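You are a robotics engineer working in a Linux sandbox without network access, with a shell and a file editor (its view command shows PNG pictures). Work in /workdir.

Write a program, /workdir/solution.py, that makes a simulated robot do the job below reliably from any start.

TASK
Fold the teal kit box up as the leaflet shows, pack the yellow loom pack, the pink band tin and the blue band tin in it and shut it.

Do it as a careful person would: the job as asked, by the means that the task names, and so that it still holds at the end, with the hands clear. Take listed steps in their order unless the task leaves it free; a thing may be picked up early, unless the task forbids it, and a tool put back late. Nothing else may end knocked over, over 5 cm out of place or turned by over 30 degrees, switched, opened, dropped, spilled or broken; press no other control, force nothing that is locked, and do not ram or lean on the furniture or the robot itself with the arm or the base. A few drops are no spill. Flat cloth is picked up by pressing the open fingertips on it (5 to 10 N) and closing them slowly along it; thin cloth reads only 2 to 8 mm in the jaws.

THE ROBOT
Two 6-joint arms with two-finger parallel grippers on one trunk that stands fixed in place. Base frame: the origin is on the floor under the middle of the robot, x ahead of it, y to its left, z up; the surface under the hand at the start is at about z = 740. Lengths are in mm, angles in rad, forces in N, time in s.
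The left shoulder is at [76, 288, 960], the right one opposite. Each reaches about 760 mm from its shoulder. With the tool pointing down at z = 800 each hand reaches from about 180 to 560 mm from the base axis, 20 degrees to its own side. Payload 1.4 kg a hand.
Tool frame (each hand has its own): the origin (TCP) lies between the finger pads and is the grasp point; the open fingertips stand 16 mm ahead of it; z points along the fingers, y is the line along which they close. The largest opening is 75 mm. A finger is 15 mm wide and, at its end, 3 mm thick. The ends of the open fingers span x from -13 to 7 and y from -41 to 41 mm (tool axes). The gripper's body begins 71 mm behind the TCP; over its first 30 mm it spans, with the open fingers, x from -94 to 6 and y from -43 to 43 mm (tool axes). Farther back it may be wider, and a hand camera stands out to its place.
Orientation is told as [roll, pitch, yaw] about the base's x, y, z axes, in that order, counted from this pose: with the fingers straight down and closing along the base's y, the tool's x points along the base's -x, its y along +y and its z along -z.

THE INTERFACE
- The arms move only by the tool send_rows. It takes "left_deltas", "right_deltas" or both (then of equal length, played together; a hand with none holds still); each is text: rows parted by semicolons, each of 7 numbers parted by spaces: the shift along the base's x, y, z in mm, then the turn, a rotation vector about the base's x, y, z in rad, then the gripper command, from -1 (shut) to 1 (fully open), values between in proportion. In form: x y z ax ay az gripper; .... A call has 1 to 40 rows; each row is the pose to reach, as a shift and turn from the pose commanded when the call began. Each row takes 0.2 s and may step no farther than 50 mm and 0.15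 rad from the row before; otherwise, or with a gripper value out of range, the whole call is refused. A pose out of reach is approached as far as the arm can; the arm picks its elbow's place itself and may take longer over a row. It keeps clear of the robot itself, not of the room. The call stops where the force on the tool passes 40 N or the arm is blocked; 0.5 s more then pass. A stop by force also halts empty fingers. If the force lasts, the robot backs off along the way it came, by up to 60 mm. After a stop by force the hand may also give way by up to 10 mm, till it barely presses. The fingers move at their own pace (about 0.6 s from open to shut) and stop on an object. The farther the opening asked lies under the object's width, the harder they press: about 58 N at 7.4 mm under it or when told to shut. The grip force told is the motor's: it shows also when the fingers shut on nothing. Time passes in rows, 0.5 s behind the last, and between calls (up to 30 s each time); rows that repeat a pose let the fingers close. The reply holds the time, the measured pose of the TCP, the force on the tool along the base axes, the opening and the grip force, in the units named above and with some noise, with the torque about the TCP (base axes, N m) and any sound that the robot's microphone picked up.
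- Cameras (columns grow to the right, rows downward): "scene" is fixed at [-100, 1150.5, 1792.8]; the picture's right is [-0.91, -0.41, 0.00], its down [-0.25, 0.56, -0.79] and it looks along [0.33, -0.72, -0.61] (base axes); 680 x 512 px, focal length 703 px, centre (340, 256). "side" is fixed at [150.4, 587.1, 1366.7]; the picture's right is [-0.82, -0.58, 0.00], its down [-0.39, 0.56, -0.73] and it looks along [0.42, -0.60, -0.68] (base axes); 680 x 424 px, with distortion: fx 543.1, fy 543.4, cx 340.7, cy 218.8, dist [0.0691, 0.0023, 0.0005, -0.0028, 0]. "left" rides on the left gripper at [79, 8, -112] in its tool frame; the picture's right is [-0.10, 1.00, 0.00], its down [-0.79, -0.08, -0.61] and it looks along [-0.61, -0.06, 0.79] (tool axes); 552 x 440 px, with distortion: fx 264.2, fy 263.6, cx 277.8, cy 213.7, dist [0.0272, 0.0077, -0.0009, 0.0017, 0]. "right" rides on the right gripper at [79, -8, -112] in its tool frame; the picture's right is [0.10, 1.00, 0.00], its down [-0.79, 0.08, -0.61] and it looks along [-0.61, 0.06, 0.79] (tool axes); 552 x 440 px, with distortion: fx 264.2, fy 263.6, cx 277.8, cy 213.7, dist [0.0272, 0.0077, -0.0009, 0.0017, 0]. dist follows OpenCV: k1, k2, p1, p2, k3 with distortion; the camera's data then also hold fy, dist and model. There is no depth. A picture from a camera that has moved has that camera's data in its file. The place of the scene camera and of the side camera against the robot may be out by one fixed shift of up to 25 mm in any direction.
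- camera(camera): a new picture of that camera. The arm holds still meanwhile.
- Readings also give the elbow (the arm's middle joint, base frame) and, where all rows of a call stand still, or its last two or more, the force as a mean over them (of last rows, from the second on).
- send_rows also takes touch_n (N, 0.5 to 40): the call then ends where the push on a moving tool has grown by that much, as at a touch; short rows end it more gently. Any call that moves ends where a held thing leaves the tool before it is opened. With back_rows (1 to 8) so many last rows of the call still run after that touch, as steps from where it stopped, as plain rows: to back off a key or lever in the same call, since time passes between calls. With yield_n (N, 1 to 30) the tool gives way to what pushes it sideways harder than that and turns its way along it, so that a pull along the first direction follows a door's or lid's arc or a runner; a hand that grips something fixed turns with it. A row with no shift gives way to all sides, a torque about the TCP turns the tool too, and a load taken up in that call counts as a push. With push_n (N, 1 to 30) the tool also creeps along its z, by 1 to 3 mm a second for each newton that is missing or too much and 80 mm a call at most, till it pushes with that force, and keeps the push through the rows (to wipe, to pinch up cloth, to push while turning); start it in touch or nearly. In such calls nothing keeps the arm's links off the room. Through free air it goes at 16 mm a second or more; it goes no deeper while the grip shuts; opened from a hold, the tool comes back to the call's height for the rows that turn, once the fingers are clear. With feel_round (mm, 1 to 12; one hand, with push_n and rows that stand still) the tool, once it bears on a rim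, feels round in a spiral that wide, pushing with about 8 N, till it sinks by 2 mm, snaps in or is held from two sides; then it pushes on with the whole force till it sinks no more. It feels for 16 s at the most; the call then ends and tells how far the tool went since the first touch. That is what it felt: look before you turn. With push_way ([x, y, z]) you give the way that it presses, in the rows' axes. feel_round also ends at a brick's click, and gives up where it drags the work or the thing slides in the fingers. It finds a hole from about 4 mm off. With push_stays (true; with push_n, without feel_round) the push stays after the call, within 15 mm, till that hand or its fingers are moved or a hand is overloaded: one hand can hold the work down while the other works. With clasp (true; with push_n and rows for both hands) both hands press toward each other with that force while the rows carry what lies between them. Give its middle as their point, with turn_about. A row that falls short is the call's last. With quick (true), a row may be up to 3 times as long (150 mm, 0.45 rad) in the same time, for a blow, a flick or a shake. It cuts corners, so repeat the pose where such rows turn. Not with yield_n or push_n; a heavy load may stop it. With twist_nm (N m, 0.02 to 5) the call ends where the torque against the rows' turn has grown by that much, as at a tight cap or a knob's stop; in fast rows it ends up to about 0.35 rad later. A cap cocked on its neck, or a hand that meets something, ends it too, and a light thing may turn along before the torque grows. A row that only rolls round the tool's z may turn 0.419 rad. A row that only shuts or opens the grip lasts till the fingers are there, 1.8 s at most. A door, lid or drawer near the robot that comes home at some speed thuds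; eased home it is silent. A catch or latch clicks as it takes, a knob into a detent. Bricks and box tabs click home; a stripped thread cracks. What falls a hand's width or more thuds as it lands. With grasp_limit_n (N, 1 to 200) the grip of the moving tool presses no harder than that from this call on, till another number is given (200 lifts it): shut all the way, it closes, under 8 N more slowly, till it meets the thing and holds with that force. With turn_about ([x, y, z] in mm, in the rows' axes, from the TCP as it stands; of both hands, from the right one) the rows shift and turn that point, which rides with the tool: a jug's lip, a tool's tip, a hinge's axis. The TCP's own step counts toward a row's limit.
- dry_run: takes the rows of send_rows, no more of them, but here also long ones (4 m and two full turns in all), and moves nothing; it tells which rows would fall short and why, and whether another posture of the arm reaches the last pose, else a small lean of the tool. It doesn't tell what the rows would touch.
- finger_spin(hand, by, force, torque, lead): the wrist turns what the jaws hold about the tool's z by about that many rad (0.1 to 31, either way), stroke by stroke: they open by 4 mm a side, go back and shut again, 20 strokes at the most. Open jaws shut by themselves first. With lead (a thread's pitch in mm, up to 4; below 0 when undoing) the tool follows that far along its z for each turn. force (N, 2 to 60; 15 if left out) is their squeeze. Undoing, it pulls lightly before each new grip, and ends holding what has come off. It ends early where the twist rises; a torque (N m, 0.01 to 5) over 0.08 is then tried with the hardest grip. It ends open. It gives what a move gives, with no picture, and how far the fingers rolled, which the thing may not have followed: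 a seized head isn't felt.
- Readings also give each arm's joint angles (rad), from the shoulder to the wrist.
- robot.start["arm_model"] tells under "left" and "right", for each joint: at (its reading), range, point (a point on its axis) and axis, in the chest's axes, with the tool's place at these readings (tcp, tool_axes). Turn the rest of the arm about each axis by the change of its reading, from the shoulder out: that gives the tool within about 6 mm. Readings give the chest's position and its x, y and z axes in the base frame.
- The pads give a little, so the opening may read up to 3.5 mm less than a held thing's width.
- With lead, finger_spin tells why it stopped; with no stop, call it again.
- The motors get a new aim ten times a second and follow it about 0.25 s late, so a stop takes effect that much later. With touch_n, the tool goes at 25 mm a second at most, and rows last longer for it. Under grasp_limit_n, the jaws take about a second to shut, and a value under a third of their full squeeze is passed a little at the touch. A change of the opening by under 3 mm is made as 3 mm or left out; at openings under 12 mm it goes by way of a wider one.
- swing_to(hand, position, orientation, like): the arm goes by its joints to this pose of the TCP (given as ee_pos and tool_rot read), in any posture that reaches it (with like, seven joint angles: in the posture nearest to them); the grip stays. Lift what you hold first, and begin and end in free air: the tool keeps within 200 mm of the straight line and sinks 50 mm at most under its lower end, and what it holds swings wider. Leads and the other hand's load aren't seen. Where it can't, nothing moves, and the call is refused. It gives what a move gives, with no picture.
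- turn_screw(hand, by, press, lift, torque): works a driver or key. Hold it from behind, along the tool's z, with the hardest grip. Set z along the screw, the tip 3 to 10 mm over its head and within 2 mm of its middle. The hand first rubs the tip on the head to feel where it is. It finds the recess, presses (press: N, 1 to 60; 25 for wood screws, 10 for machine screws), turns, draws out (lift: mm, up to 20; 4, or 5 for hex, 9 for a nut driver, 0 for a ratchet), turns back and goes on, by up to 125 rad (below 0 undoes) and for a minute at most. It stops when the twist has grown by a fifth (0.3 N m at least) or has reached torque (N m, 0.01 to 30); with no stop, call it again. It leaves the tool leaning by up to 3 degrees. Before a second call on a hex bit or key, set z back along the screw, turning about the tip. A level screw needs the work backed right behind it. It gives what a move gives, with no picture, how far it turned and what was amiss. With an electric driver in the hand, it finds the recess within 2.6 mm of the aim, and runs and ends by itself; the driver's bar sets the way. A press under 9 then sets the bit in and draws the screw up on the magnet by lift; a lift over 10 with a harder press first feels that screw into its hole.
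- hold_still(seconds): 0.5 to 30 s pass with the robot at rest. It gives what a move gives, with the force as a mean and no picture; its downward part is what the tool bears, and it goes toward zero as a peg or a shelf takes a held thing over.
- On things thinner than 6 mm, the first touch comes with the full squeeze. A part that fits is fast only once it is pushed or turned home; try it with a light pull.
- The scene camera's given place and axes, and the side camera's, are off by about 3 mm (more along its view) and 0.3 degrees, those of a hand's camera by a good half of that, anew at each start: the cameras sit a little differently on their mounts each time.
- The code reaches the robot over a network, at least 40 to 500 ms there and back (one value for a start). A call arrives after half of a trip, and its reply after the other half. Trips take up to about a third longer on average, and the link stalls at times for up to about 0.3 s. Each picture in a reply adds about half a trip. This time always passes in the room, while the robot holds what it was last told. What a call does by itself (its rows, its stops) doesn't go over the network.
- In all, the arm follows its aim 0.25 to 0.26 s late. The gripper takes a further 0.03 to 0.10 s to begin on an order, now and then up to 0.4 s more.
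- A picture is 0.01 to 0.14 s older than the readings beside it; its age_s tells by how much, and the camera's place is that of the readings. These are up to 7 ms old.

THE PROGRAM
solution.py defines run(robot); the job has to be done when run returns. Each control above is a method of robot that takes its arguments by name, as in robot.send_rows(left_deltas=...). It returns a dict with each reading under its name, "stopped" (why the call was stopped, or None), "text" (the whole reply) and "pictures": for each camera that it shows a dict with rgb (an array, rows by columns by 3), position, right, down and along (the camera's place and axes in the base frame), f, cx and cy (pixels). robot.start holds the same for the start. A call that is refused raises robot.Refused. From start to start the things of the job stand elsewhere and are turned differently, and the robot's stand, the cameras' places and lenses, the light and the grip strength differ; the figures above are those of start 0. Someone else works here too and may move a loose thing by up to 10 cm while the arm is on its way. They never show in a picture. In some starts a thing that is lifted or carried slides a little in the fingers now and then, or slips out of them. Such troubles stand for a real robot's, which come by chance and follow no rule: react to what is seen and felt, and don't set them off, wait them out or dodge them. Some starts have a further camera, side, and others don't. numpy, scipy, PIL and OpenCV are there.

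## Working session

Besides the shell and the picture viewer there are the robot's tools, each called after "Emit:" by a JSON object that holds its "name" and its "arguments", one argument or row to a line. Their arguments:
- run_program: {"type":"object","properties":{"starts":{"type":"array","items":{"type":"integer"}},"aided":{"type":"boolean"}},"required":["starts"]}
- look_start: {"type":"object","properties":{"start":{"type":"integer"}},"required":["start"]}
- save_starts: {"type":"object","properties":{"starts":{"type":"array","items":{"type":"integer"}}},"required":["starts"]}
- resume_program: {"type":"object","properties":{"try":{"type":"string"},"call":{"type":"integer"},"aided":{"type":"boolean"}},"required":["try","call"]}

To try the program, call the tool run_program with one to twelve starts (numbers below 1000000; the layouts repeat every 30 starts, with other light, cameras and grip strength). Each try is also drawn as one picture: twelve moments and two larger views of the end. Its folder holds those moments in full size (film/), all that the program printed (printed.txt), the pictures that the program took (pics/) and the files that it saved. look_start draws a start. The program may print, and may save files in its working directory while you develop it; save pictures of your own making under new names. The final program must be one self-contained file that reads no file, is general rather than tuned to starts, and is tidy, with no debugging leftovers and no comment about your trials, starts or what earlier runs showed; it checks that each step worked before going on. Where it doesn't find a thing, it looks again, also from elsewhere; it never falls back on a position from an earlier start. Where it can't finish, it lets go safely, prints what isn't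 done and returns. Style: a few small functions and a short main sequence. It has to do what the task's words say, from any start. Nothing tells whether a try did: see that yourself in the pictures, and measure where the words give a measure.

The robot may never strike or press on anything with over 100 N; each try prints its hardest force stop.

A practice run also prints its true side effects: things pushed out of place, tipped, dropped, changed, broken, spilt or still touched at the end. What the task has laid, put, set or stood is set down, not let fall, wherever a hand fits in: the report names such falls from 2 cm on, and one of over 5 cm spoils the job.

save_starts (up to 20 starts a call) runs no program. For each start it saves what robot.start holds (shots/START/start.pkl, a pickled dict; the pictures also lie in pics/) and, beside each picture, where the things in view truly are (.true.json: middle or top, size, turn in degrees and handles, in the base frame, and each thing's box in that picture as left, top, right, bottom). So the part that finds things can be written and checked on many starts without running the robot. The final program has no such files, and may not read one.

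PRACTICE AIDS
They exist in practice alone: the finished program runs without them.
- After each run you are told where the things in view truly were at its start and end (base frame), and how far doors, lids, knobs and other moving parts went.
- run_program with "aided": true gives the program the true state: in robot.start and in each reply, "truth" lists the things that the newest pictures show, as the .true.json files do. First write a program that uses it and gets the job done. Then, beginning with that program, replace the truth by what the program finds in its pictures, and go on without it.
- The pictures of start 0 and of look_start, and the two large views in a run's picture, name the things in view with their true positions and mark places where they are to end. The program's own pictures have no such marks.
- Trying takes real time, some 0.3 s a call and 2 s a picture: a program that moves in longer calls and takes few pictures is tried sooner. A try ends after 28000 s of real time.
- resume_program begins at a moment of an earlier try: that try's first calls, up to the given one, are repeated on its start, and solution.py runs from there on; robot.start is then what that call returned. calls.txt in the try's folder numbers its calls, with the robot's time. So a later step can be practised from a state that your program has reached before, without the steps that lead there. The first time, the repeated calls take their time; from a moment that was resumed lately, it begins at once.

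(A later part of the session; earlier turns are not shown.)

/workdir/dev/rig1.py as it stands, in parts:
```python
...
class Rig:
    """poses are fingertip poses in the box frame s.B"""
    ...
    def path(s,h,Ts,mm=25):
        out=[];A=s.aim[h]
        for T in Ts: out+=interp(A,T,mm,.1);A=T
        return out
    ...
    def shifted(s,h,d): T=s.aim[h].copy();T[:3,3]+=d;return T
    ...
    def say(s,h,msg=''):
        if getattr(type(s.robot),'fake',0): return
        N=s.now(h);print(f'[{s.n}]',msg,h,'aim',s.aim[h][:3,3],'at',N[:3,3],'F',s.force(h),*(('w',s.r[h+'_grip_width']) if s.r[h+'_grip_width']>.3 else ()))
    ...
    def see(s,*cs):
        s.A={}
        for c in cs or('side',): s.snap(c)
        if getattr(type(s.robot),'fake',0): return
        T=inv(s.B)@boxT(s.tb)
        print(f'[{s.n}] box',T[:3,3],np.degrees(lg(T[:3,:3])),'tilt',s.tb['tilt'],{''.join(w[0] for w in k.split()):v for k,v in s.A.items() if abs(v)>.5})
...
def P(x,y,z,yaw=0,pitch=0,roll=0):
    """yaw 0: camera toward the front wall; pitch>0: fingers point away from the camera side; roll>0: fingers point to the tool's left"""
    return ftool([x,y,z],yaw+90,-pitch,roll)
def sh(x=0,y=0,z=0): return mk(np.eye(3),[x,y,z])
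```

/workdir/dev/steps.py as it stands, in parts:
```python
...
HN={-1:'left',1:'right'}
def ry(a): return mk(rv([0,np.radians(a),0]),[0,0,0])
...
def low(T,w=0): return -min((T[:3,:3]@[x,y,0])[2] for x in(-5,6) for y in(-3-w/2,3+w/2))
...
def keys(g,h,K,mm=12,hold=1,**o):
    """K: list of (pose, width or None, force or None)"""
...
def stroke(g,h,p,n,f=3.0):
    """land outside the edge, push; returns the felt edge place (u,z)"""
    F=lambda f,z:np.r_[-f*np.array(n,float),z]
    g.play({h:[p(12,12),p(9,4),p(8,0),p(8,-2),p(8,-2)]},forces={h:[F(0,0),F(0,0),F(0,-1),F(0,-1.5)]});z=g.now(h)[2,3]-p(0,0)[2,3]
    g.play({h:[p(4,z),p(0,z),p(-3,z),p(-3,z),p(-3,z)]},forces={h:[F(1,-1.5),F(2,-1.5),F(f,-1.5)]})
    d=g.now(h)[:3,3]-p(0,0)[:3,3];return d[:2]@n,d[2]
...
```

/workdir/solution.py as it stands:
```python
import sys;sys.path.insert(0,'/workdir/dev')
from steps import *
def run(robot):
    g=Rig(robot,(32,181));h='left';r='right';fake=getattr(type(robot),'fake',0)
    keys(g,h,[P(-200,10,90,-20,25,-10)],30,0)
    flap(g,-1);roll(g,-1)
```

```bash
cd /workdir; cat dev/rig1.py; cat dev/steps.py
```

```text
import numpy as np,pickle,os
from kin import *
from rig0 import interp,H
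from util import camT,boxT
import flat
from scipy.optimize import least_squares
np.set_printoptions(precision=1,suppress=True,linewidth=200)
LOG=[]
KP=np.array([80,80,80,10,10,10.]);SG=np.array([.4,.6,.7,.06,.06,.05])
FR=np.array([.22,.35,.28,.065,.05,.05])
TIP=mk(np.eye(3),[0,0,16])
class Rig:
    """poses are fingertip poses in the box frame s.B"""
    def __init__(s,robot,state=None):
        s.robot=robot;s.r=robot.start;s.dz={h:0. for h in H};s.sg={h:np.zeros(6) for h in H};s.ql={};s.F={h:np.zeros(3) for h in H}
        if isinstance(state,tuple):
            import glob
            state=glob.glob(f'/workdir/runs/{state[0]:03d}*')[0]+f'/st{state[1]}.pkl'
        if state:
            s.__dict__.update(pickle.load(open(state,'rb')));return
        s.K={h:Kin(s.r['arm_model'][h]) for h in H};s.dq={h:np.zeros(6) for h in H}
        s.cmd={h:read(s.r,h) for h in H};s.g={h:1. for h in H};s.n=0;s.A={};s.off={h:np.zeros(3) for h in H};s.note(s.r['truth'])
        s.aim={h:s.now(h) for h in H}
    def save(s,name):
        pickle.dump({k:v for k,v in s.__dict__.items() if k not in('robot','r')},open(f'{name}.pkl','wb'));print('SAVED',name,'call',s.n,os.getcwd())
    def auto(s): s.qq={h:s.q(h) for h in H};pickle.dump({k:v for k,v in s.__dict__.items() if k not in('robot','r')},open(f'st{s.n}.pkl','wb'))
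    def note(s,tr):
        for t in tr:
            if 'now' in t: s.A[t['name'][13:]]=t['now']
            if t['name']=='teal kit box': s.tb=t
        if not hasattr(s,'B'): s.B=boxT(s.tb);s.B[2,3]=740
    def rebase(s,B=None):
        if B is None: B=boxT(s.tb);B[2,3]=740
        for h in H: s.aim[h]=inv(B)@s.B@s.aim[h]
        s.B=B
    def q(s,h): return s.K[h].ik(read(s.r,h),np.array(s.r[h+'_joint angles'])[JI])[0]
    def now(s,h): return sh(0,0,-s.dz[h])@inv(s.B)@s.K[h].fk(s.q(h)+s.dq[h])@TIP
    def Jt(s,h,q):
        T,J=s.K[h].jac(q);return s.B[:3,:3].T@(J[:3]+np.cross(J[3:].T,T[:3,2]*16).T)/1000
    def force(s,h):
        q=s.q(h);e=s.K[h].ik(s.cmd[h],q)[0]-q-s.sg[h]*FR/KP
        return np.linalg.lstsq(s.Jt(h,q).T/SG[:,None],KP*e/SG,rcond=None)[0]
    def play(s,paths,grips=None,forces=None,**o):
        n=max(len(p) for p in paths.values());P={};G={}
        for h,p in paths.items():
            q=s.q(h)+s.dq[h];P[h]=[]
            if not hasattr(s,'F'): s.F={h:np.zeros(3) for h in H}
            F=list((forces or {}).get(h,[s.F[h]]));F=(F+[F[-1]]*n)[:n];s.F[h]=np.array(F[-1],float)
            for T,f in zip((p+[p[-1]]*n)[:n],F):
                q,e=s.K[h].ik(s.B@sh(0,0,s.dz[h])@T@inv(TIP),q);s.sg[h]=np.clip(s.sg[h]+(q-s.ql.get(h,q))/.003,-1,1);s.ql[h]=q;m=s.K[h].margin(q-s.dq[h])
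                if e>1 or m.min()<.01: raise RuntimeError(f'{h} unreachable {T[:3,3]} {np.degrees(q)} {e}')
                W=s.K[h].fk(q-s.dq[h]+(s.Jt(h,q).T@f+s.sg[h]*FR)/KP*(not getattr(type(s.robot),'fake',0)));W[:3,3]+=s.off[h];P[h].append(W)
            G[h]=(grips or {}).get(h,[s.g[h]]);G[h]=(list(G[h])+[G[h][-1]]*n)[:n];s.g[h]=G[h][-1];s.aim[h]=p[-1]
        Q={h:[s.cmd[h]] for h in P};G2={h:[] for h in P}
        for i in range(n):
            k=max(len(interp(Q[h][-1],P[h][i],48,.145)) for h in P)
            for h in P:
                A=Q[h][-1];w=lg(P[h][i][:3,:3]@A[:3,:3].T);Q[h]+=[mk(rv(w*j/k)@A[:3,:3],A[:3,3]+(P[h][i][:3,3]-A[:3,3])*j/k) for j in range(1,k+1)];G2[h]+=[G[h][i]]*k
        P={h:Q[h][1:] for h in P};G=G2;n=len(G[h])
        for i in range(0,n,40):
            kw={}
            for h,p in P.items():
                p=p[i:i+40];C=s.cmd[h]
                kw[h+'_deltas']=';'.join(' '.join('%.4f'%v for v in[*(T[:3,3]-C[:3,3]),*lg(T[:3,:3]@C[:3,:3].T),g]) for T,g in zip(p,G[h][i:]))
                s.cmd[h]=p[-1]
            s.r=s.robot.send_rows(**kw,**o);s.n+=1
            for h in paths: LOG.append(dict(h=h,n=s.n,qc=s.K[h].ik(s.cmd[h],s.q(h))[0],q=s.q(h),F=s.r.get(h+'_mean force',s.r[h+'_wrist_force']),F1=s.r[h+'_wrist_force'],M=s.r[h+'_ft_torque'],stop=s.r['stopped']))
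            odd=[l for l in s.r['text'].split('\n') if not l.startswith(('left_','right_','chest','clock','left joints','right joints'))]
            odd=[l for l in odd if not l.startswith('stops so far')]
            if odd: print('   !',s.n,odd)
            if s.r['stopped'] or any('out of reach' in l for l in odd): s.robot.camera(camera='scene');raise SystemExit
            if s.r['stopped'] or any('out of reach' in l for l in odd):
                for h in paths: s.cmd[h]=read(s.r,h);s.aim[h]=s.now(h);s.off[h]=np.zeros(3);s.F[h]=np.zeros(3)
                break
        s.auto();return s.r
    def path(s,h,Ts,mm=25):
        out=[];A=s.aim[h]
        for T in Ts: out+=interp(A,T,mm,.1);A=T
        return out
    def go(s,h,*Ts,mm=25,hold=1,g=None,F=None,**o):
        if g is not None: s.g[h]=g
        if not hasattr(s,'F'): s.F={h:np.zeros(3) for h in H}
        p=s.path(h,Ts or [s.aim[h]],mm);F=s.F[h] if F is None else np.array(F,float)
        n=int(np.linalg.norm(F-s.F[h])/2.5)+1;p=p+[p[-1]]*max(0,n-len(p))
        return s.play({h:p+[p[-1]]*hold},forces={h:[s.F[h]+(F-s.F[h])*(k+1)/len(p) for k in range(len(p))]},**o)
    def shifted(s,h,d): T=s.aim[h].copy();T[:3,3]+=d;return T
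    def land(s,h,z,F):
        T=s.aim[h].copy();T[2,3]=z;s.go(h,T,mm=6,F=[0,0,-2.5],hold=2);T=T.copy();T[2,3]=s.now(h)[2,3];s.go(h,T,F=F,hold=2)
    def settle(s,h,n=2,mask=(1,1,1)):
        for _ in range(n):
            e=(s.aim[h][:3,3]-s.now(h)[:3,3])*mask
            if np.linalg.norm(e)<.7: break
            s.off[h]=s.off[h]+s.B[:3,:3]@e*.8;s.play({h:[s.aim[h]]*3})
    def say(s,h,msg=''):
        if getattr(type(s.robot),'fake',0): return
        N=s.now(h);print(f'[{s.n}]',msg,h,'aim',s.aim[h][:3,3],'at',N[:3,3],'F',s.force(h),*(('w',s.r[h+'_grip_width']) if s.r[h+'_grip_width']>.3 else ()))
    def snap(s,c):
        r=s.robot.camera(camera=c);s.n+=1;s.note(r['truth']);s.auto();return r['pictures'][c]
    def see(s,*cs):
        s.A={}
        for c in cs or('side',): s.snap(c)
        if getattr(type(s.robot),'fake',0): return
        T=inv(s.B)@boxT(s.tb)
        print(f'[{s.n}] box',T[:3,3],np.degrees(lg(T[:3,:3])),'tilt',s.tb['tilt'],{''.join(w[0] for w in k.split()):v for k,v in s.A.items() if abs(v)>.5})
    def calibrate(s,h,poses):
        obs=[];Bz=s.B@mk(np.eye(3),[0,0,.8])
        for T in poses:
            s.go(h,T,mm=35);p=s.snap(h)
            if p is None: continue
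            M=inv(read(s.r,h))@camT(p)
            C,n,e=flat.fit_multi(p,inv(Bz)@s.K[h].fk(s.q(h)+s.dq[h])@M)
            if n>80: obs.append((s.q(h),Bz@C@inv(M)))
            def res(x): return np.r_[np.concatenate([np.r_[(A:=s.K[h].fk(q+x))[:3,3]-G[:3,3],200*lg(A[:3,:3]@G[:3,:3].T)] for q,G in obs]),x*20]
            x=least_squares(res,s.dq[h]);s.dq[h]=x.x;print(h,n,np.degrees(x.x),np.abs(x.fun).max().round(1));s.aim[h]=s.now(h)
def P(x,y,z,yaw=0,pitch=0,roll=0):
    """yaw 0: camera toward the front wall; pitch>0: fingers point away from the camera side; roll>0: fingers point to the tool's left"""
    return ftool([x,y,z],yaw+90,-pitch,roll)
def sh(x=0,y=0,z=0): return mk(np.eye(3),[x,y,z])
from rig1 import *
HN={-1:'left',1:'right'}
def ry(a): return mk(rv([0,np.radians(a),0]),[0,0,0])
def park(s): return P(s*230,-20,170,s*30,10,s*15)
def lean(s,x,y,z,pitch=38,yaw=85): return P(x,y,z,s*yaw,pitch,0)
def grip(w): return w/37.5-1
def setup(g):
    g.play({HN[s]:g.path(HN[s],[P(s*260,0,190,s*20,0,0)],40) for s in HN})
    for s in HN:
        g.calibrate(HN[s],[P(s*40,40,130,0,10,0),P(s*90,20,100,s*60,25,0),P(s*60,-10,80,s*10,10,s*35)]);g.go(HN[s],park(s),mm=40)
def both(g,fn,mm=25,hold=1,F=None,**o):
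    p={HN[s]:g.path(HN[s],fn(s) if isinstance(fn(s),list) else [fn(s)],mm) for s in HN};n=max(map(len,p.values()))
    p={h:[v[int(np.ceil((k+1)*len(v)/n))-1] for k in range(n)]+[v[-1]]*hold for h,v in p.items()}
    return g.play(p,forces=None if F is None else {h:[g.F[h]+(np.array(F)-g.F[h])*(k+1)/n for k in range(n)] for h in p},**o)
def low(T,w=0): return -min((T[:3,:3]@[x,y,0])[2] for x in(-5,6) for y in(-3-w/2,3+w/2))
def touch(g,h,z=1.5):
    if getattr(type(g.robot),'fake',0): return
    T=g.aim[h].copy();T[2,3]=z+low(T)-3;g.go(h,T,mm=4,F=[0,0,-3],hold=2);e=g.now(h)[2,3]-z-low(T);g.dz[h]+=e;T=T.copy();T[2,3]+=3;g.aim[h]=T;print(h,'dz',g.dz[h].round(1))
def drag(g,B):
    D=inv(g.B)@B;g.g={h:-1 for h in H};R=lambda s:(D@lean(s,0,0,0,25,60))[:3,:3]
    at=lambda s,z,M=np.eye(4):mk(R(s),(M@[s*110,0,z+1.5+low(mk(R(s),0)),1])[:3])
    both(g,lambda s:at(s,40),35);both(g,lambda s:at(s,8))
    for h in H: touch(g,h)
    both(g,lambda s:at(s,0),4,0,[0,0,-4])
    e={s:(g.now(HN[s])[:3,3]-at(s,0)[:3,3])*[1,1,0] for s in HN}
    for s in HN: v=at(s,0,D)[:3,3]-at(s,0)[:3,3];g.F[HN[s]]=g.F[HN[s]]+v/np.linalg.norm(v)*1.2
    both(g,lambda s:sh(*e[s])@at(s,0,D),10)
    for s in HN: g.say(HN[s],'drag')
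    both(g,lambda s:sh(0,0,8)@g.now(HN[s]),4,0,[0,0,0]);both(g,lambda s:[sh(0,0,60)@g.aim[HN[s]],D@park(s)],35);g.see('scene')
    g.rebase(B if getattr(type(g.robot),'fake',0) else None)
def hold(g,s,x,y,**k):
    h=HN[s];z=1.5+low(lean(s,0,0,0,**k));g.go(h,lean(s,x,y,90,**k),g=-1,mm=35);g.go(h,lean(s,x,y,z+6,**k));g.say(h)
    g.go(h,lean(s,x,y,z,**k),F=[0,0,-3],mm=4,hold=1);g.go(h,F=[0,0,-14]);g.say(h,'hold')
def unhold(g,s):
    h=HN[s];g.go(h,F=[0,0,0],hold=0);g.go(h,g.shifted(h,[0,0,90]),park(s),mm=35)
def edge(g,h,p,n,w=75):
    """p(u,z): pose with the pad u outside the edge and z over the table; n: outward way"""
    F=lambda f,z:np.r_[-f*np.array(n,float),z]
    g.go(h,p(8,70),g=grip(w),mm=35)
    for k in range(2):
        g.go(h,p(6,8),F=[0,0,0])
        if k==0: g.say(h)
        g.land(h,p(0,-1)[2,3],[0,0,-1.5]);z=g.aim[h][2,3]-p(0,0)[2,3]
        g.go(h,p(0,z),F=F(4,-1.5),mm=3,hold=1);g.say(h,f'edge z{z:.1f}');g.go(h,F=F(4,0),hold=0)
        if k==0: g.go(h,p(-.5,z+8),F=F(4,.3),mm=5,hold=0);g.go(h,p(11,z+8),F=[0,0,0],hold=0)
    g.go(h,p(-.5,z+9),F=F(4,.3),mm=6,hold=0)
    return z
def rx(a): return mk(rv([np.radians(a),0,0]),[0,0,0])
def back(g,s=-1,pitch=10,top=170,psi=55):
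    h=HN[s];R=P(0,0,0,0,pitch,s*3);p=lambda u,z:sh(s*(118.5+u),160,z+6*np.sin(np.radians(pitch)))@R@sh(0,s*37.5)
    z=edge(g,h,p,(s,0))
    g.go(h,*[p(41*np.cos(a)-41,z+41*np.sin(a)) for a in(.5,.8,1.05)],F=[-s,0,0],mm=8);g.see(h)
    g.go(h,p(-5,20),F=[0,0,0],mm=8);G=P(s*77.2,160,12,0,pitch,0);g.go(h,G);g.go(h,g=-1,hold=3);g.say(h,'wing');g.see(h)
    def at(th):
        ps=psi*np.sin(min(th,170)/170*np.pi/2);t=np.radians(th);return sh(0,51+50*np.cos(t),.75+50*np.sin(t))@rx(ps)@sh(0,-101,-.75)@G
    g.go(h,*[at(t) for t in range(15,91,15)],mm=10);g.say(h,'up');g.see('scene')
    g.go(h,*[at(t) for t in np.linspace(105,top,6)],mm=10);g.say(h,'over');g.see('scene',h)
    end=lambda th,ps:sh(0,51+50*np.cos(np.radians(th)),.75+50*np.sin(np.radians(th)))@rx(ps)@sh(0,-101,-.75)@G
    g.go(h,*[end(th,ps) for th,ps in zip(np.linspace(top,92,6),np.linspace(psi,40,6))],mm=10);g.go(h,g=0,hold=2);g.go(h,g.aim[h]@sh(0,0,-60));g.see('scene',h)
def front(g,s=-1):
    h=HN[s];x=s*50;R=P(0,0,0,s*90,10,-s*3);p=lambda u,z:sh(x,-101.2-u,z+1)@R@sh(0,-s*37.5)
    z=edge(g,h,p,(0,-1))
    g.go(h,*[p(50*np.cos(a)-50,z+50*np.sin(a)) for a in(.5,.8,1.05)],p(-48,42),F=[0,.5,0],mm=8);g.see(h)
    g.go(h,p(-20,35),p(5,30),F=[0,0,0],mm=8);g.go(h,g.shifted(h,[0,0,35]))
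    c=lambda y,z:P(x,y,z,s*90,20,0);g.go(h,c(-110,70),g=-1);g.go(h,c(-105,22));g.see(h)
    A=[c(-80,28),c(-60,34),c(-42,34),c(-28,26),c(-20,14)]
    g.go(h,*A,mm=8);g.go(h,c(-19,5),F=[0,0,-4],hold=1);g.say(h,'flat');g.see('scene',h)
    g.go(h,A[-1],F=[0,0,0],hold=0);g.go(h,*A[-2:0:-1],c(-70,36),mm=10);g.go(h,c(-75,90));g.see(h,'scene')
def ear(g,s,t):
    h=HN[s];p=lambda x,y,z=18:lean(s,s*x,t*y,z)
    g.go(h,p(135,72,90),g=-1,mm=35);g.go(h,p(118,70));g.settle(h)
    A=[p(83.3+30*np.cos(a)+8*np.sin(a),51-30*np.sin(a)+5*np.cos(a)) for a in np.radians([0,30,60,90,120,150,180])]
    g.go(h,*A,mm=10);g.say(h,'ear');g.see(h,'scene')
    g.go(h,*A[-2:2:-1],p(108,25),mm=10);g.see(h);g.go(h,p(125,25,90))

def rz(a): return mk(rv([0,0,np.radians(a)]),[0,0,0])
def keys(g,h,K,mm=12,hold=1,**o):
    """K: list of (pose, width or None, force or None)"""
    Ts=[];W=[];F=[];A=g.aim[h];w=(g.g[h]+1)*37.5;f=g.F[h]
    for k in K:
        T,w2,f2=(list(k)+[None,None])[:3] if isinstance(k,tuple) else (k,None,None)
        w2=w if w2 is None else w2;f2=f if f2 is None else np.array(f2,float)
        n=max(len(interp(A,T,mm,.1)),int(abs(w2-w)/13)+1,int(np.linalg.norm(f2-f)/2.6)+1);d=lg(T[:3,:3]@A[:3,:3].T)
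        for j in range(1,n+1):
            Ts.append(mk(rv(d*j/n)@A[:3,:3],A[:3,3]+(T[:3,3]-A[:3,3])*j/n));W.append(grip(w+(w2-w)*j/n));F.append(f+(f2-f)*j/n)
        A,w,f=T,w2,f2
    return g.play({h:Ts+[Ts[-1]]*hold},grips={h:W},forces={h:F},**o)
def Wb(th): return sh(0,51,.75)@rx(th)
def Wf(th): return sh(0,-51,.75)@rx(-th)
def Eb(s,th,ph): return Wb(th)@sh(s*83.3)@ry(-s*ph)
def Ef(s,th,ph): return Wf(th)@sh(s*83.3)@ry(-s*ph)
O=[0,0,0]
def lift_edge(g,h,s,x,y,L,w=55,pitch=8,f=3.5,top=80,N=2):
    """friction lift of a flap whose edge is at s*x, hinge L further in"""
    R=P(0,0,0,0,pitch,s*3);z0=low(R);p=lambda u,z,w=w:sh(s*(x+u),y,z+z0)@R@sh(0,s*w/2);F=lambda f,z:[-s*f,0,z]
    keys(g,h,[(p(9,50),w,O)],30,0);keys(g,h,[p(8,8)],12,0)
    for i in range(N):
        g.play({h:[p(7,4),p(7,0),p(7,-2),p(7,-2)]},forces={h:[F(0,0),F(0,-1),F(0,-1.5)]});z=g.now(h)[2,3]-p(0,0)[2,3]
        g.play({h:[p(4,z),p(0,z),p(0,z),p(0,z),p(0,z),p(-1,z+10)]},forces={h:[F(1,-1),F(2,-1),F(2.5,-1),F(2.5,-1),F(f,-.5),F(f,0)]})
        if i<N-1: keys(g,h,[(p(10,z+10),None,O)],6,0)
    print('table z',round(z,1))
    keys(g,h,[(p(L*np.cos(a)-L,z+L*np.sin(a)),None,F(f*np.cos(a)**3,0)) for a in np.radians(np.arange(25,top+1,14))],12)
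    return p,z
def lift_edge(g,h,name,s,x,y,L,w=55,pitch=8,f=3.2):
    R=P(0,0,0,0,pitch,s*3);z0=low(R);p=lambda u,z,w=w:sh(s*(x+u),y,z+z0)@R@sh(0,s*w/2);F=lambda f,z:[-s*f,0,z]
    arc=lambda z,dz:p(np.sqrt(L*L-dz*dz)-L,z+dz);fake=getattr(type(g.robot),'fake',0)
    keys(g,h,[(p(10,50),w,O)],30,0);a=0;out=[]
    for i in range(5):
        g.play({h:[p(10,12),p(8,4),p(7,0),p(7,-2),p(7,-2)]},forces={h:[F(0,0),F(0,0),F(0,-1),F(0,-1.5)]});z=g.now(h)[2,3]-p(0,0)[2,3]
        g.play({h:[p(4,z),p(0,z),p(0,z),p(0,z),p(0,z),arc(z,8),arc(z,15),arc(z,21)]},forces={h:[F(1,-1),F(2,-1),F(2.5,-1),F(2.5,-1),F(f,-.5),F(f,0)]})
        if a>5 or fake and i: break
        g.snap(h);out.append(g.A.get(name))
        keys(g,h,[(p(10,z+21),None,O)],6,0);g.snap(h);a=g.A.get(name) or 0;out.append(a)
    keys(g,h,[arc(z,27),(arc(z,32),None,F(2,0)),(p(-L+12,z+34),None,O),(p(-L+5,z+30),None,O)],7,0);g.snap(h)
    print(name,round(z,1),out,g.A.get(name))
    return p,z
def hold(g,s,x,y,pitch=45,yaw=80,f=12,roll=0):
    h=HN[s];c=lambda z:sh(x,y,z)@rx(roll)@lean(s,0,0,0,pitch,yaw);z=1.5+low(c(0))
    keys(g,h,[(c(95),0,O)],35,0);keys(g,h,[c(z+10)],20,0);keys(g,h,[(c(z),None,[0,0,-3])],4,1);keys(g,h,[(c(z),None,[0,0,-f])]);g.say(h,'hold')
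def unhold(g,s):
    h=HN[s];keys(g,h,[(g.aim[h],None,O),g.shifted(h,[0,0,85]),lean(s,s*200,-20,130,25,50)],30,0)
def front(g,s=-1):
    h=HN[s];c=lambda y,z,r:sh(s*45,y,z)@rx(r)@lean(s,0,0,0,15,85)
    keys(g,h,[(c(-115,80,10),0,O)],30,0);keys(g,h,[c(-112,10,15)],20);g.see(h)
    keys(g,h,[c(-100,9,15),c(-90,19,15),c(-77,28,15),c(-55,32,10),c(-35,29,5),c(-24,20,0),c(-19,9,0),(c(-18,5,0),None,[0,0,-3])],8);g.say(h,'flat');g.see('scene')
    keys(g,h,[(c(-20,14,0),None,O),c(-30,26,0),c(-45,32,5),c(-68,33,10),c(-75,80,10)],10);g.see(h,'scene')
def ear(g,s,t):
    h=HN[s];p=lambda x,y,z=16:sh(s*x,t*y,z)@rx(12)@lean(s,0,0,0,38,80)
    keys(g,h,[(p(160,75,75),0,O)],30,0);keys(g,h,[p(118,72)],20);g.see(h)
    A=[p(83.3+30*np.cos(a)+6*np.sin(a),53-30*np.sin(a)+5*np.cos(a)) for a in np.radians([0,30,60,90,120,145,165])]
    keys(g,h,A,10);g.say(h,'ear');g.see(h,'scene')
    keys(g,h,A[-2:2:-1]+[p(112,25),p(150,25,50)],10);g.see(h)
def front(g,s=-1,w=36):
    h=HN[s];c=lambda y,z,r:sh(s*40,y,z)@rx(r)@lean(s,0,0,0,20,90)@sh(0,-s*w/2)
    keys(g,h,[(c(-112,70,15),w,O)],30,0);keys(g,h,[c(-108,6,18)],20);g.see(h)
    keys(g,h,[c(-97,6,18),c(-91,14,18),c(-80,22,18),c(-68,26,18)],6);g.say(h);g.see(h)
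    keys(g,h,[c(-50,29,15),c(-35,28,10),c(-24,20,6),c(-18,10,5),(c(-17,5,5),None,[0,0,-4])],8);g.say(h,'flat');g.see('scene',h)
    keys(g,h,[(c(-20,14,5),None,O),c(-30,26,5),c(-45,32,5),c(-68,33,8),c(-70,80,8)],10);g.see(h,'scene')
def ear(g,s,t,th=90):
    h=HN[s];k=np.cos(np.radians(th))
    p=lambda x,y,r,z=16,pt=48:sh(s*x,t*(y+z*k),z)@rx(t*r)@lean(s,0,0,0,pt,72)
    keys(g,h,[(p(170,75+20*k,-5,70),0,O)],30,0);keys(g,h,[p(118,75+20*k,-5)],20);g.see(h)
    A=[p(118,55,0),p(116,36,8),p(105,24,12),p(86,20,14),p(68,22,16),p(55,30,16),p(50,39,16)]
    keys(g,h,A,10);g.say(h,'ear');g.see(h,'scene')
    keys(g,h,A[-2:2:-1]+[p(112,22,12),p(150,22,10,50)],10);g.see(h)
def front(g,s=-1,w=36):
    h=HN[s];c=lambda y,z,r:sh(s*30,y,z)@rx(r)@lean(s,0,0,0,20,90)@sh(0,-s*w/2)
    keys(g,h,[(c(-112,70,15),w,O)],30,0);keys(g,h,[c(-108,6,18)],20)
    e=lambda t,o=14:c(-51-50*np.cos(np.radians(t))+o*.3,50*np.sin(np.radians(t))-o*.95,18)
    keys(g,h,[(e(24),None,[0,1,0]),(e(35),None,[0,1.5,0]),e(48)],6);g.say(h);g.see(h)
    keys(g,h,[e(60),e(72)],6);g.say(h);g.see(h)
    keys(g,h,[(c(-51,33,12),None,[0,1,0])],6);g.say(h);g.see(h)
    keys(g,h,[(c(-34,29,10),None,[0,1.5,-1])],6);g.say(h);g.see(h)
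    keys(g,h,[c(-24,20,6),c(-18,10,5),(c(-17,5,5),None,[0,.5,-4])],8);g.say(h,'flat');g.see('scene',h)
    keys(g,h,[(c(-20,14,5),None,O),c(-30,26,5),c(-45,32,5),c(-68,33,8),c(-70,80,8)],10);g.see(h,'scene')
def stroke(g,h,p,n,f=3.0):
    """land outside the edge, push; returns the felt edge place (u,z)"""
    F=lambda f,z:np.r_[-f*np.array(n,float),z]
    g.play({h:[p(12,12),p(9,4),p(8,0),p(8,-2),p(8,-2)]},forces={h:[F(0,0),F(0,0),F(0,-1),F(0,-1.5)]});z=g.now(h)[2,3]-p(0,0)[2,3]
    g.play({h:[p(4,z),p(0,z),p(-3,z),p(-3,z),p(-3,z)]},forces={h:[F(1,-1.5),F(2,-1.5),F(f,-1.5)]})
    d=g.now(h)[:3,3]-p(0,0)[:3,3];return d[:2]@n,d[2]
def flap(g,s,y=22,w=55,pitch=15):
    h=HN[s];R=P(0,0,0,0,pitch,s*3);z0=low(R);p=lambda u,z:sh(s*(189+u),y,z+z0)@R@sh(0,s*w/2);F=lambda f,z:[-s*f,0,z];nm=h+' outer wall'
    keys(g,h,[(p(12,70),w,O)],30,0);fake=getattr(type(g.robot),'fake',0)
    for i in range(3):
        u,z=stroke(g,h,p,(s,0));print('edge',round(u,1),round(z,1))
        if i==2 or i and (fake or a>2): break
        keys(g,h,[(p(u,z),None,F(3,0)),(p(u-.5,z+8),None,F(2.5,0)),(p(u-1,z+16),None,F(1.5,0)),(p(u-3,z+24),None,F(1,0))],8,0);g.see(h)
        keys(g,h,[(p(12,z+24),None,O)],6,0);g.see(h);a=g.A.get(nm,0)*2+g.A.get(h+' wall top',0)+g.A.get(h+' inner wall',0)
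    e=lambda a,b,o=3:p(52*np.cos(np.radians(a))+51*np.cos(np.radians(a+b))-103,52*np.sin(np.radians(a))+51*np.sin(np.radians(a+b))-o)
    keys(g,h,[(p(u,z),None,F(2.5,0)),(e(5,7),None,F(1.5,0)),e(10,14),e(20,28),(e(30,42),None,F(1,0))],9);g.say(h);g.see(h)
    keys(g,h,[e(40,52),(e(42,50,22),None,O),p(-100,64),p(-116,62)],9);g.say(h);g.see(h,'scene')
    keys(g,h,[p(-70,66),p(-40,80),p(-35,115)],12);g.see(h,'scene')
def roll(g,s,w=40,pitch=25):
    h=HN[s];I=lambda x,z,r,w=w:sh(s*x,0,z)@ry(s*r)@P(0,0,0,0,pitch,0)@sh(0,-s*w/2)
    keys(g,h,[(I(185,125,20),w,O),I(180,64,28)],25);g.see(h)
    keys(g,h,[I(120,64,28),I(70,63,28)],12);g.say(h);g.see(h,'scene')
    keys(g,h,[I(50,58,28)],8);g.say(h);g.see(h)
    keys(g,h,[I(48,45,22),I(49,32,14)],8);g.say(h);g.see(h,'scene')
    keys(g,h,[(I(58,20,6,30),30),(I(70,14,0,19),19)],6);g.say(h);g.see(h)
    keys(g,h,[(I(83.5,14,0,0),0)],6,hold=3);g.say(h);g.see(h,'scene')
    keys(g,h,[(g.aim[h],25),g.shifted(h,[0,0,80])],15);g.see(h,'scene')
```

Emit:
{"name": "resume_program", "arguments": {
  "try": "032_start19",
  "call": 181,
  "aided": true
}}

```text
start 19: the program ran to its end; ended at 303 s after 42 calls; force stops 0; side effects: kit box is still touched; picture: runs/033_start19/film.png
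truly, at the start (base frame, mm): teal kit box middle [334.0, 22.0, 741.0], turned -115.0 degrees; yellow loom pack middle [396.0, -427.0, 758.0], turned 152.0 degrees; teal kit box inside top [338.0, 20.0, 742.0], turned -115.0 degrees; pink band tin middle [467.0, -295.0, 757.0], turned 152.0 degrees; blue band tin middle [431.0, -361.0, 757.0], turned 152.0 degrees; teal kit box front wall middle [266.0, 53.0, 741.0], turned to 0.0 degrees (shut 90.0, open 0.0); teal kit box right front ear middle [223.0, -43.0, 741.0], turned to -0.0 degrees (shut 90.0, open 0.0); teal kit box right outer wall middle [288.0, -79.0, 741.0], turned to -0.0 degrees (shut 90.0, open 0.0); teal kit box right wall top middle [277.0, -104.0, 741.0], turned to -0.0 degrees (shut 90.0, open 0.0); teal kit box right inner wall middle [265.0, -128.0, 741.0], turned to -0.0 degrees (shut 90.0, open 0.0); teal kit box right back ear middle [358.0, -105.0, 741.0], turned to 0.0 degrees (shut 90.0, open 0.0); teal kit box back wall middle [403.0, -10.0, 741.0], turned to -0.0 degrees (shut 90.0, open 0.0); teal kit box left front ear middle [311.0, 149.0, 741.0], turned to -0.0 degrees (shut 90.0, open 0.0); teal kit box left outer wall middle [381.0, 123.0, 741.0], turned to -0.0 degrees (shut 90.0, open 0.0); party goods board middle [431.0, -361.0, 744.0], turned 152.0 degrees; teal kit box left wall top middle [392.0, 148.0, 741.0], turned to -0.0 degrees (shut 90.0, open 0.0)
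truly, at the end (base frame, mm): teal kit box middle [371.0, 85.0, 741.0], turned -94.0 degrees; yellow loom pack middle [396.0, -427.0, 758.0], turned 152.0 degrees; teal kit box inside top [375.0, 84.0, 742.0], turned -94.0 degrees; pink band tin middle [467.0, -295.0, 757.0], turned 152.0 degrees; blue band tin middle [431.0, -361.0, 757.0], turned 152.0 degrees; teal kit box right outer wall middle [364.0, -26.0, 741.0], turned to 0.0 degrees (shut 90.0, open 0.0); teal kit box right back ear middle [425.0, -25.0, 762.0], turned to 0.9 degrees (shut 90.0, open 0.0); teal kit box right wall top middle [362.0, -53.0, 741.0], turned to 1.3 degrees (shut 90.0, open 0.0); teal kit box right front ear middle [303.0, -16.0, 762.0], turned to -1.3 degrees (shut 90.0, open 0.0); teal kit box left front ear middle [336.0, 176.0, 771.0], turned to 74.8 degrees (shut 90.0, open 0.0); teal kit box right inner wall middle [360.0, -80.0, 742.0], turned to -0.0 degrees (shut 90.0, open 0.0); teal kit box back wall middle [433.0, 80.0, 764.0], turned to 64.4 degrees (shut 90.0, open 0.0); teal kit box left back ear middle [419.0, 168.0, 771.0], turned to 81.1 degrees (shut 90.0, open 0.0); teal kit box right lid wing middle [460.0, -18.0, 832.0], turned to 1.4 degrees (shut 90.0, open 0.0); teal kit box left lid wing middle [473.0, 174.0, 832.0], turned to 1.4 degrees (shut 90.0, open 0.0); teal kit box front wall middle [310.0, 89.0, 763.0], turned to 65.5 degrees (shut 90.0, open 0.0)
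truly, parts that move: teal kit box front wall turns from 90 (shut) to 0 (open) degrees: 0 at the start, 0 to 140.3 on the way, 65.5 at the end; teal kit box right front ear turns from 90 (shut) to 0 (open) degrees: -0 at the start, -5 to 1.4 on the way, -1.3 at the end; teal kit box right outer wall turns from 90 (shut) to 0 (open) degrees: -0 at the start, -0 to 0.9 on the way, 0 at the end; teal kit box right wall top turns from 90 (shut) to 0 (open) degrees: -0 at the start, -0 to 1.3 on the way, 1.3 at the end; teal kit box right inner wall turns from 90 (shut) to 0 (open) degrees: -0 at the start, -0 to -0 on the way, -0 at the end; teal kit box right back ear turns from 90 (shut) to 0 (open) degrees: 0 at the start, 0 to 0.9 on the way, 0.9 at the end; teal kit box back wall turns from 90 (shut) to 0 (open) degrees: -0 at the start, -0 to 70.5 on the way, 64.4 at the end; teal kit box left front ear turns from 90 (shut) to 0 (open) degrees: -0 at the start, -5 to 154.9 on the way, 74.8 at the end
wt': 1.3, 'lbe': 81.1, 'rfe': -1.3, 'lfe': 80.8, 'bw': 64.4}
[189] box [0. 0. 1.] [0. 0. 0.] tilt 0 {'liw': 1.0, 'rbe': 0.9, 'lwt': 0.9, 'rwt': 1.3, 'rfe': -1.3, 'bw': 64.4, 'lbe': 81.1, 'lfe': 80.8}
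edge -3.5 0.2
[193] box [0. 0. 1.] [0. 0. 0.] tilt 0 {'liw': 5.2, 'lwt': 5.6, 'rbe': 0.9, 'low': 7.8, 'rwt': 1.3, 'lbe': 81.1, 'rfe': -1.3, 'lfe': 80.8, 'bw': 64.4}
[195] box [0. 0. 1.] [0. 0. 0.] tilt 0 {'rbe': 0.9, 'rwt': 1.3, 'rfe': -1.3, 'bw': 64.4, 'lbe': 81.1, 'lfe': 80.8}
edge -3.6 -0.0
[198]  left aim [-119.3   21.6   74.6] at [-113.8   20.2   75.7] F [-0.   0.2 -0.5] w 54.9
[199] box [0. 0. 1.] [0. 0. 0.] tilt 0 {'rbe': 0.9, 'rwt': 1.3, 'lbe': 81.1, 'rfe': -1.3, 'llw': 1.4, 'lfe': 80.8, 'bw': 64.4, 'lwt': 1.3}
[200]  left aim [-45.5  21.6  65.1] at [-46.   19.9  65.3] F [ 0.   0.2 -0.4] w 54.9
[202] box [0. 0. 1.] [0. 0. 0.] tilt 0 {'rbe': 0.9, 'rwt': 1.3, 'lbe': 81.1, 'lfe': 80.8, 'rfe': -1.3, 'bw': 64.4, 'llw': 1.4, 'l': -1.4}
[205] box [0. 0. 1.] [0. 0. 0.] tilt 0 {'rbe': 0.9, 'rwt': 1.3, 'rfe': -1.3, 'bw': 64.4, 'llw': 1.4, 'rlw': 1.4, 'fw': 67.0, 'lbe': 81.1, 'lfe': 80.8}
[207] box [0. 0. 1.] [0. 0. 0.] tilt 0 {'rbe': 0.9, 'rwt': 1.3, 'liw': 1.1, 'rfe': -1.3, 'bw': 64.4, 'lwt': 1.3, 'rlw': 1.4, 'fw': 67.0}
[208]  left aim [-87.7   0.   53.6] at [-88.1  -0.   53. ] F [-0.  -0.   0.2] w 39.9
[210] box [0. 0. 1.] [0. 0. 0.] tilt 0 {'rbe': 0.9, 'lfe': 80.8, 'rwt': 1.3, 'lbe': 81.1, 'lwt': 1.3, 'rfe': -1.3, 'bw': 64.4, 'liw': 1.1}
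[211]  left aim [-67.7   0.   48.6] at [-67.3  -0.5  48.5] F [-0.3 -0.2 -0. ] w 39.9
[212] box [0. 0. 1.] [0. 0. 0.] tilt 0 {'lfe': 80.8, 'rbe': 0.9, 'lbe': 81.1, 'rwt': 1.3, 'rfe': -1.3, 'lwt': 1.3, 'bw': 64.4, 'fw': 67.0}
[213]  left aim [-68.4   0.   27.2] at [-68.2  -0.   26.7] F [-0.3 -0.1  0.3] w 39.9
[215] box [0. 0. 1.] [0. 0. 0.] tilt 0 {'lfe': 80.7, 'rbe': 0.9, 'lbe': 81.1, 'rwt': 1.3, 'lwt': 1.3, 'rfe': -1.3, 'bw': 64.4, 'fw': 67.1}
[216]  left aim [-79.5   0.   14. ] at [-80.1   3.6  17.1] F [ 0.3 -0.1 -1.7] w 18.9
[217] box [0. 0. 1.] [0. 0. 0.] tilt 0 {'lfe': 80.2, 'lbe': 81.1, 'rbe': 0.9, 'rwt': 1.3, 'lwt': 1.3, 'rfe': -1.3, 'liw': 1.1, 'bw': 64.4}
[218]  left aim [-83.5   0.   14. ] at [-82.3   5.   16.4] F [-0.2 -0.3 -0.4]
[220] box [0. 0. 1.] [0. 0. 0.] tilt 0 {'lfe': 80.1, 'lbe': 81.1, 'rbe': 0.9, 'rwt': 1.3, 'lwt': 1.3, 'rfe': -1.3, 'liw': 1.1, 'bw': 64.4}
[223] box [0. 0. 1.] [0. 0. 0.] tilt 0 {'rbe': 0.9, 'rwt': 1.3, 'rfe': -1.3, 'lfe': 74.8, 'bw': 64.4, 'lbe': 81.1, 'rlw': 1.4, 'llw': 1.4, 'fw': 65.5}
```

```bash
cd /workdir; cat >> dev/steps.py <<'E'
def flap(g,s,y=22,w=55,pitch=15):
    h=HN[s];R=P(0,0,0,0,pitch,s*3);z0=low(R);p=lambda u,z:sh(s*(189+u),y,z+z0)@R@sh(0,s*w/2);F=lambda f,z:[-s*f,0,z];nm=h+' outer wall'
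    keys(g,h,[(p(12,70),w,O)],30,0);fake=getattr(type(g.robot),'fake',0)
    for i in range(4):
        u,z=stroke(g,h,p,(s,0));print('edge',round(u,1),round(z,1))
        e=lambda a,b,o=0:p(u+52*np.cos(np.radians(a))+51*np.cos(np.radians(a+b))-103,z+52*np.sin(np.radians(a))+51*np.sin(np.radians(a+b))-o)
        keys(g,h,[(p(u,z),None,F(3,0)),(e(3,3),None,F(2.7,0)),(e(6,7),None,F(2,0)),(e(9,12),None,F(1.5,0)),(e(15,22,2),None,F(1.2,0))],8,0);g.see(h)
        if fake or g.A.get(nm,0)>5: break
        keys(g,h,[(p(12,z+40),None,O)],10,0)
    keys(g,h,[e(22,32,4),(e(30,42,6),None,F(1,0))],9);g.say(h);g.see(h)
    keys(g,h,[e(40,52,8),(e(42,50,22),None,O),p(-100,64),p(-116,62)],9);g.say(h);g.see(h,'scene')
    keys(g,h,[p(-70,66),p(-40,80),p(-35,115)],12);g.see(h,'scene')
E
python3 dev/fake.py 19 32 181 | tail -3
```

```text
edge -3.0 -2.0
ok 213 calls 33 s
```

Emit:
{"name": "resume_program", "arguments": {
  "try": "032_start19",
  "call": 181,
  "aided": true
}}

```text
start 19: the program ran to its end; ended at 298 s after 37 calls; force stops 0; side effects: kit box is still touched; picture: runs/034_start19/film.png
truly, at the start (base frame, mm): teal kit box middle [334.0, 22.0, 741.0], turned -115.0 degrees; yellow loom pack middle [396.0, -427.0, 758.0], turned 152.0 degrees; teal kit box inside top [338.0, 20.0, 742.0], turned -115.0 degrees; pink band tin middle [467.0, -295.0, 757.0], turned 152.0 degrees; blue band tin middle [431.0, -361.0, 757.0], turned 152.0 degrees; teal kit box front wall middle [266.0, 53.0, 741.0], turned to 0.0 degrees (shut 90.0, open 0.0); teal kit box right front ear middle [223.0, -43.0, 741.0], turned to -0.0 degrees (shut 90.0, open 0.0); teal kit box right outer wall middle [288.0, -79.0, 741.0], turned to -0.0 degrees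 (shut 90.0, open 0.0); teal kit box right wall top middle [277.0, -104.0, 741.0], turned to -0.0 degrees (shut 90.0, open 0.0); teal kit box right inner wall middle [265.0, -128.0, 741.0], turned to -0.0 degrees (shut 90.0, open 0.0); teal kit box right back ear middle [358.0, -105.0, 741.0], turned to 0.0 degrees (shut 90.0, open 0.0); teal kit box back wall middle [403.0, -10.0, 741.0], turned to -0.0 degrees (shut 90.0, open 0.0); teal kit box left front ear middle [311.0, 149.0, 741.0], turned to -0.0 degrees (shut 90.0, open 0.0); teal kit box left outer wall middle [381.0, 123.0, 741.0], turned to -0.0 degrees (shut 90.0, open 0.0); party goods board middle [431.0, -361.0, 744.0], turned 152.0 degrees; teal kit box left wall top middle [392.0, 148.0, 741.0], turned to -0.0 degrees (shut 90.0, open 0.0)
truly, at the end (base frame, mm): teal kit box middle [371.0, 84.0, 741.0], turned -94.0 degrees; yellow loom pack middle [396.0, -427.0, 758.0], turned 152.0 degrees; teal kit box inside top [375.0, 84.0, 742.0], turned -94.0 degrees; pink band tin middle [467.0, -295.0, 757.0], turned 152.0 degrees; blue band tin middle [431.0, -361.0, 757.0], turned 152.0 degrees; teal kit box right outer wall middle [364.0, -26.0, 741.0], turned to 0.0 degrees (shut 90.0, open 0.0); teal kit box right back ear middle [425.0, -25.0, 762.0], turned to 0.9 degrees (shut 90.0, open 0.0); teal kit box right wall top middle [362.0, -54.0, 741.0], turned to 1.3 degrees (shut 90.0, open 0.0); teal kit box right front ear middle [304.0, -17.0, 763.0], turned to -1.3 degrees (shut 90.0, open 0.0); teal kit box left front ear middle [338.0, 174.0, 771.0], turned to 80.9 degrees (shut 90.0, open 0.0); teal kit box right inner wall middle [360.0, -80.0, 742.0], turned to -0.0 degrees (shut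 90.0, open 0.0); teal kit box back wall middle [433.0, 80.0, 764.0], turned to 64.4 degrees (shut 90.0, open 0.0); teal kit box left back ear middle [418.0, 168.0, 771.0], turned to 81.1 degrees (shut 90.0, open 0.0); teal kit box right lid wing middle [460.0, -18.0, 832.0], turned to 1.4 degrees (shut 90.0, open 0.0); teal kit box left lid wing middle [473.0, 174.0, 832.0], turned to 1.4 degrees (shut 90.0, open 0.0); teal kit box front wall middle [311.0, 88.0, 764.0], turned to 69.0 degrees (shut 90.0, open 0.0)
truly, parts that move: teal kit box front wall turns from 90 (shut) to 0 (open) degrees: 0 at the start, 0 to 69 on the way, 69 at the end; teal kit box right front ear turns from 90 (shut) to 0 (open) degrees: -0 at the start, -1.3 to -0 on the way, -1.3 at the end; teal kit box right outer wall turns from 90 (shut) to 0 (open) degrees: -0 at the start, -0 to -0 on the way, 0 at the end; teal kit box right wall top turns from 90 (shut) to 0 (open) degrees: -0 at the start, -0 to 1.3 on the way, 1.3 at the end; teal kit box right inner wall turns from 90 (shut) to 0 (open) degrees: -0 at the start, -0 to -0 on the way, -0 at the end; teal kit box right back ear turns from 90 (shut) to 0 (open) degrees: 0 at the start, 0 to 0.9 on the way, 0.9 at the end; teal kit box back wall turns from 90 (shut) to 0 (open) degrees: -0 at the start, -0 to 64.4 on the way, 64.4 at the end; teal kit box left front ear turns from 90 (shut) to 0 (open) degrees: -0 at the start, -0 to 93.9 on the way, 80.9 at the end
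edge -3.6 0.2
[187] box [0. 0. 1.] [0. 0. 0.] tilt 0 {'rbe': 0.9, 'rwt': 1.3, 'lbe': 81.1, 'rfe': -1.3, 'lfe': 80.8, 'bw': 64.4}
edge -3.7 0.5
[192] box [1.  0.1 1. ] [0. 0. 0.] tilt 0 {'liw': 10.8, 'rbe': 0.9, 'lwt': 11.5, 'rwt': 1.3, 'low': 13.7, 'lbe': 81.1, 'rfe': -1.3, 'lfe': 80.8, 'bw': 64.4}
[193]  left aim [-115.7   21.6   72.1] at [-116.9   17.7   70. ] F [1.2 0.4 0.7] w 55.2
[194] box [1.  0.1 1. ] [0. 0. 0.] tilt 0 {'liw': 14.7, 'rbe': 0.9, 'rwt': 1.3, 'lwt': 40.6, 'lbe': 81.1, 'low': 19.9, 'rfe': -1.3, 'lfe': 80.8, 'llw': 1.5}
[195]  left aim [-45.5  21.6  65.1] at [-46.4  19.5  64.7] F [ 0.  -0.1 -0.1] w 54.9
[197] box [1.  0.1 1. ] [0. 0. 0.] tilt 0 {'rbe': 0.9, 'rwt': 1.3, 'lbe': 81.1, 'lfe': 80.8, 'rfe': -1.3, 'bw': 64.4, 'llw': 1.4, 'l': -1.4, 'low': 6.2}
[200] box [1.  0.1 1. ] [0. 0. 0.] tilt 0 {'rbe': 0.9, 'rwt': 1.3, 'rfe': -1.3, 'bw': 64.4, 'llw': 1.4, 'rlw': 1.4, 'fw': 67.0, 'lbe': 81.1, 'liw': -1.3}
[202] box [1.  0.1 1. ] [0. 0. 0.] tilt 0 {'rbe': 0.9, 'rwt': 1.3, 'liw': -1.3, 'rfe': -1.3, 'bw': 64.4, 'lwt': 21.5, 'rlw': 1.4, 'fw': 67.0, 'low': 6.2}
[203]  left aim [-87.7   0.   53.6] at [-89.6  -2.1  53. ] F [ 1.   0.5 -1.5] w 39.9
[205] box [1.  0.1 1. ] [0. 0. 0.] tilt 0 {'rbe': 0.9, 'lfe': 80.8, 'rwt': 1.3, 'lbe': 81.1, 'low': 6.2, 'lwt': 21.5, 'liw': -1.3, 'rfe': -1.3, 'bw': 64.4}
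[206]  left aim [-67.7   0.   48.6] at [-67.9  -0.1  48.8] F [ 0.1 -0.1 -0.6] w 39.9
[207] box [1.  0.1 1. ] [0. 0. 0.] tilt 0 {'lfe': 80.8, 'rbe': 0.9, 'lbe': 81.1, 'rwt': 1.3, 'low': 6.2, 'lwt': 21.5, 'rfe': -1.3, 'bw': 64.4, 'liw': -1.3}
[208]  left aim [-68.4   0.   27.2] at [-69.2  -0.9  27. ] F [ 0.1  0.1 -0.7] w 39.9
[210] box [1.  0.1 1. ] [0. 0. 0.] tilt 0 {'lfe': 80.6, 'rbe': 0.9, 'lbe': 81.1, 'low': 6.2, 'rwt': 1.3, 'lwt': 21.5, 'rfe': -1.3, 'liw': -1.3, 'bw': 64.4}
[211]  left aim [-79.5   0.   14. ] at [-79.4   3.   16.8] F [ 0.  -0.1 -1.5] w 19.2
[212] box [1.  0.1 1. ] [0. 0. 0.] tilt 0 {'lfe': 83.0, 'low': 6.2, 'lbe': 81.1, 'rbe': 0.9, 'lwt': 21.5, 'rwt': 1.3, 'liw': -1.3, 'rfe': -1.3, 'bw': 64.4}
[213]  left aim [-83.5   0.   14. ] at [-80.8   3.2  16.4] F [-0.2  0.  -1. ] w 0.9
[215] box [1.  0.1 1. ] [0. 0. 0.] tilt 0 {'lfe': 93.9, 'low': 6.2, 'lbe': 81.1, 'rbe': 0.9, 'lwt': 21.5, 'rwt': 1.3, 'liw': -1.3, 'rfe': -1.3, 'bw': 64.4}
[218] box [1.  0.1 1. ] [0. 0. 0.] tilt 0 {'rbe': 0.9, 'rwt': 1.3, 'rfe': -1.3, 'lfe': 80.9, 'bw': 64.4, 'lbe': 81.1, 'rlw': 1.4, 'llw': 1.4, 'fw': 69.0}
```

```bash
cd /workdir; cat >> dev/steps.py <<'E'
def chain(a,b,r):
    e=lambda t:np.array([np.cos(np.radians(t)),np.sin(np.radians(t))]);return np.array([85.7,.75])+50*e(a)+4.7*e(a+b/2)+r*e(a+b)
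def roll(g,s,w=40,pitch=25):
    h=HN[s];I=lambda x,z,r,w=w:sh(s*x,0,z)@ry(s*r)@P(0,0,0,0,pitch,0)@sh(0,-s*w/2)
    keys(g,h,[(I(215,80,25),0,O)],25,0);J=lambda x,z,r:I(x,z,r,0)
    keys(g,h,[J(205,9,35),J(182,9,35)],20);g.see(h)
    E=lambda a,b:chain(a,b,48.6)+[8,-20]
    keys(g,h,[J(*E(15,28),35),J(*E(25,38),33),J(*E(40,50),30)],10);g.say(h);g.see(h)
    keys(g,h,[(I(*chain(52,58,30)+[3,0],28,20),20),(I(*chain(62,68,30)+[2,1],28),w),I(*chain(75,90,30)+[0,2],28)],10);g.say(h);g.see(h,'scene')
    keys(g,h,[I(52,56,28)],8);g.say(h);g.see(h)
    keys(g,h,[I(50,45,22),I(51,32,14)],8);g.say(h);g.see(h,'scene')
    keys(g,h,[(I(58,20,6,30),30),(I(70,14,0,19),19)],6);g.say(h);g.see(h)
    keys(g,h,[(I(83.5,14,0,0),0)],6,hold=3);g.say(h);g.see(h,'scene')
    keys(g,h,[(g.aim[h],25),g.shifted(h,[0,0,80])],15);g.see(h,'scene')
E
cat > solution.py <<'E'
import sys;sys.path.insert(0,'/workdir/dev')
from steps import *
def run(robot):
    g=Rig(robot,(34,200));h='left';r='right';fake=getattr(type(robot),'fake',0)
    roll(g,-1)
E
python3 dev/fake.py 19 34 200 | tail -3
```

```text
ok 221 calls 18 s
```

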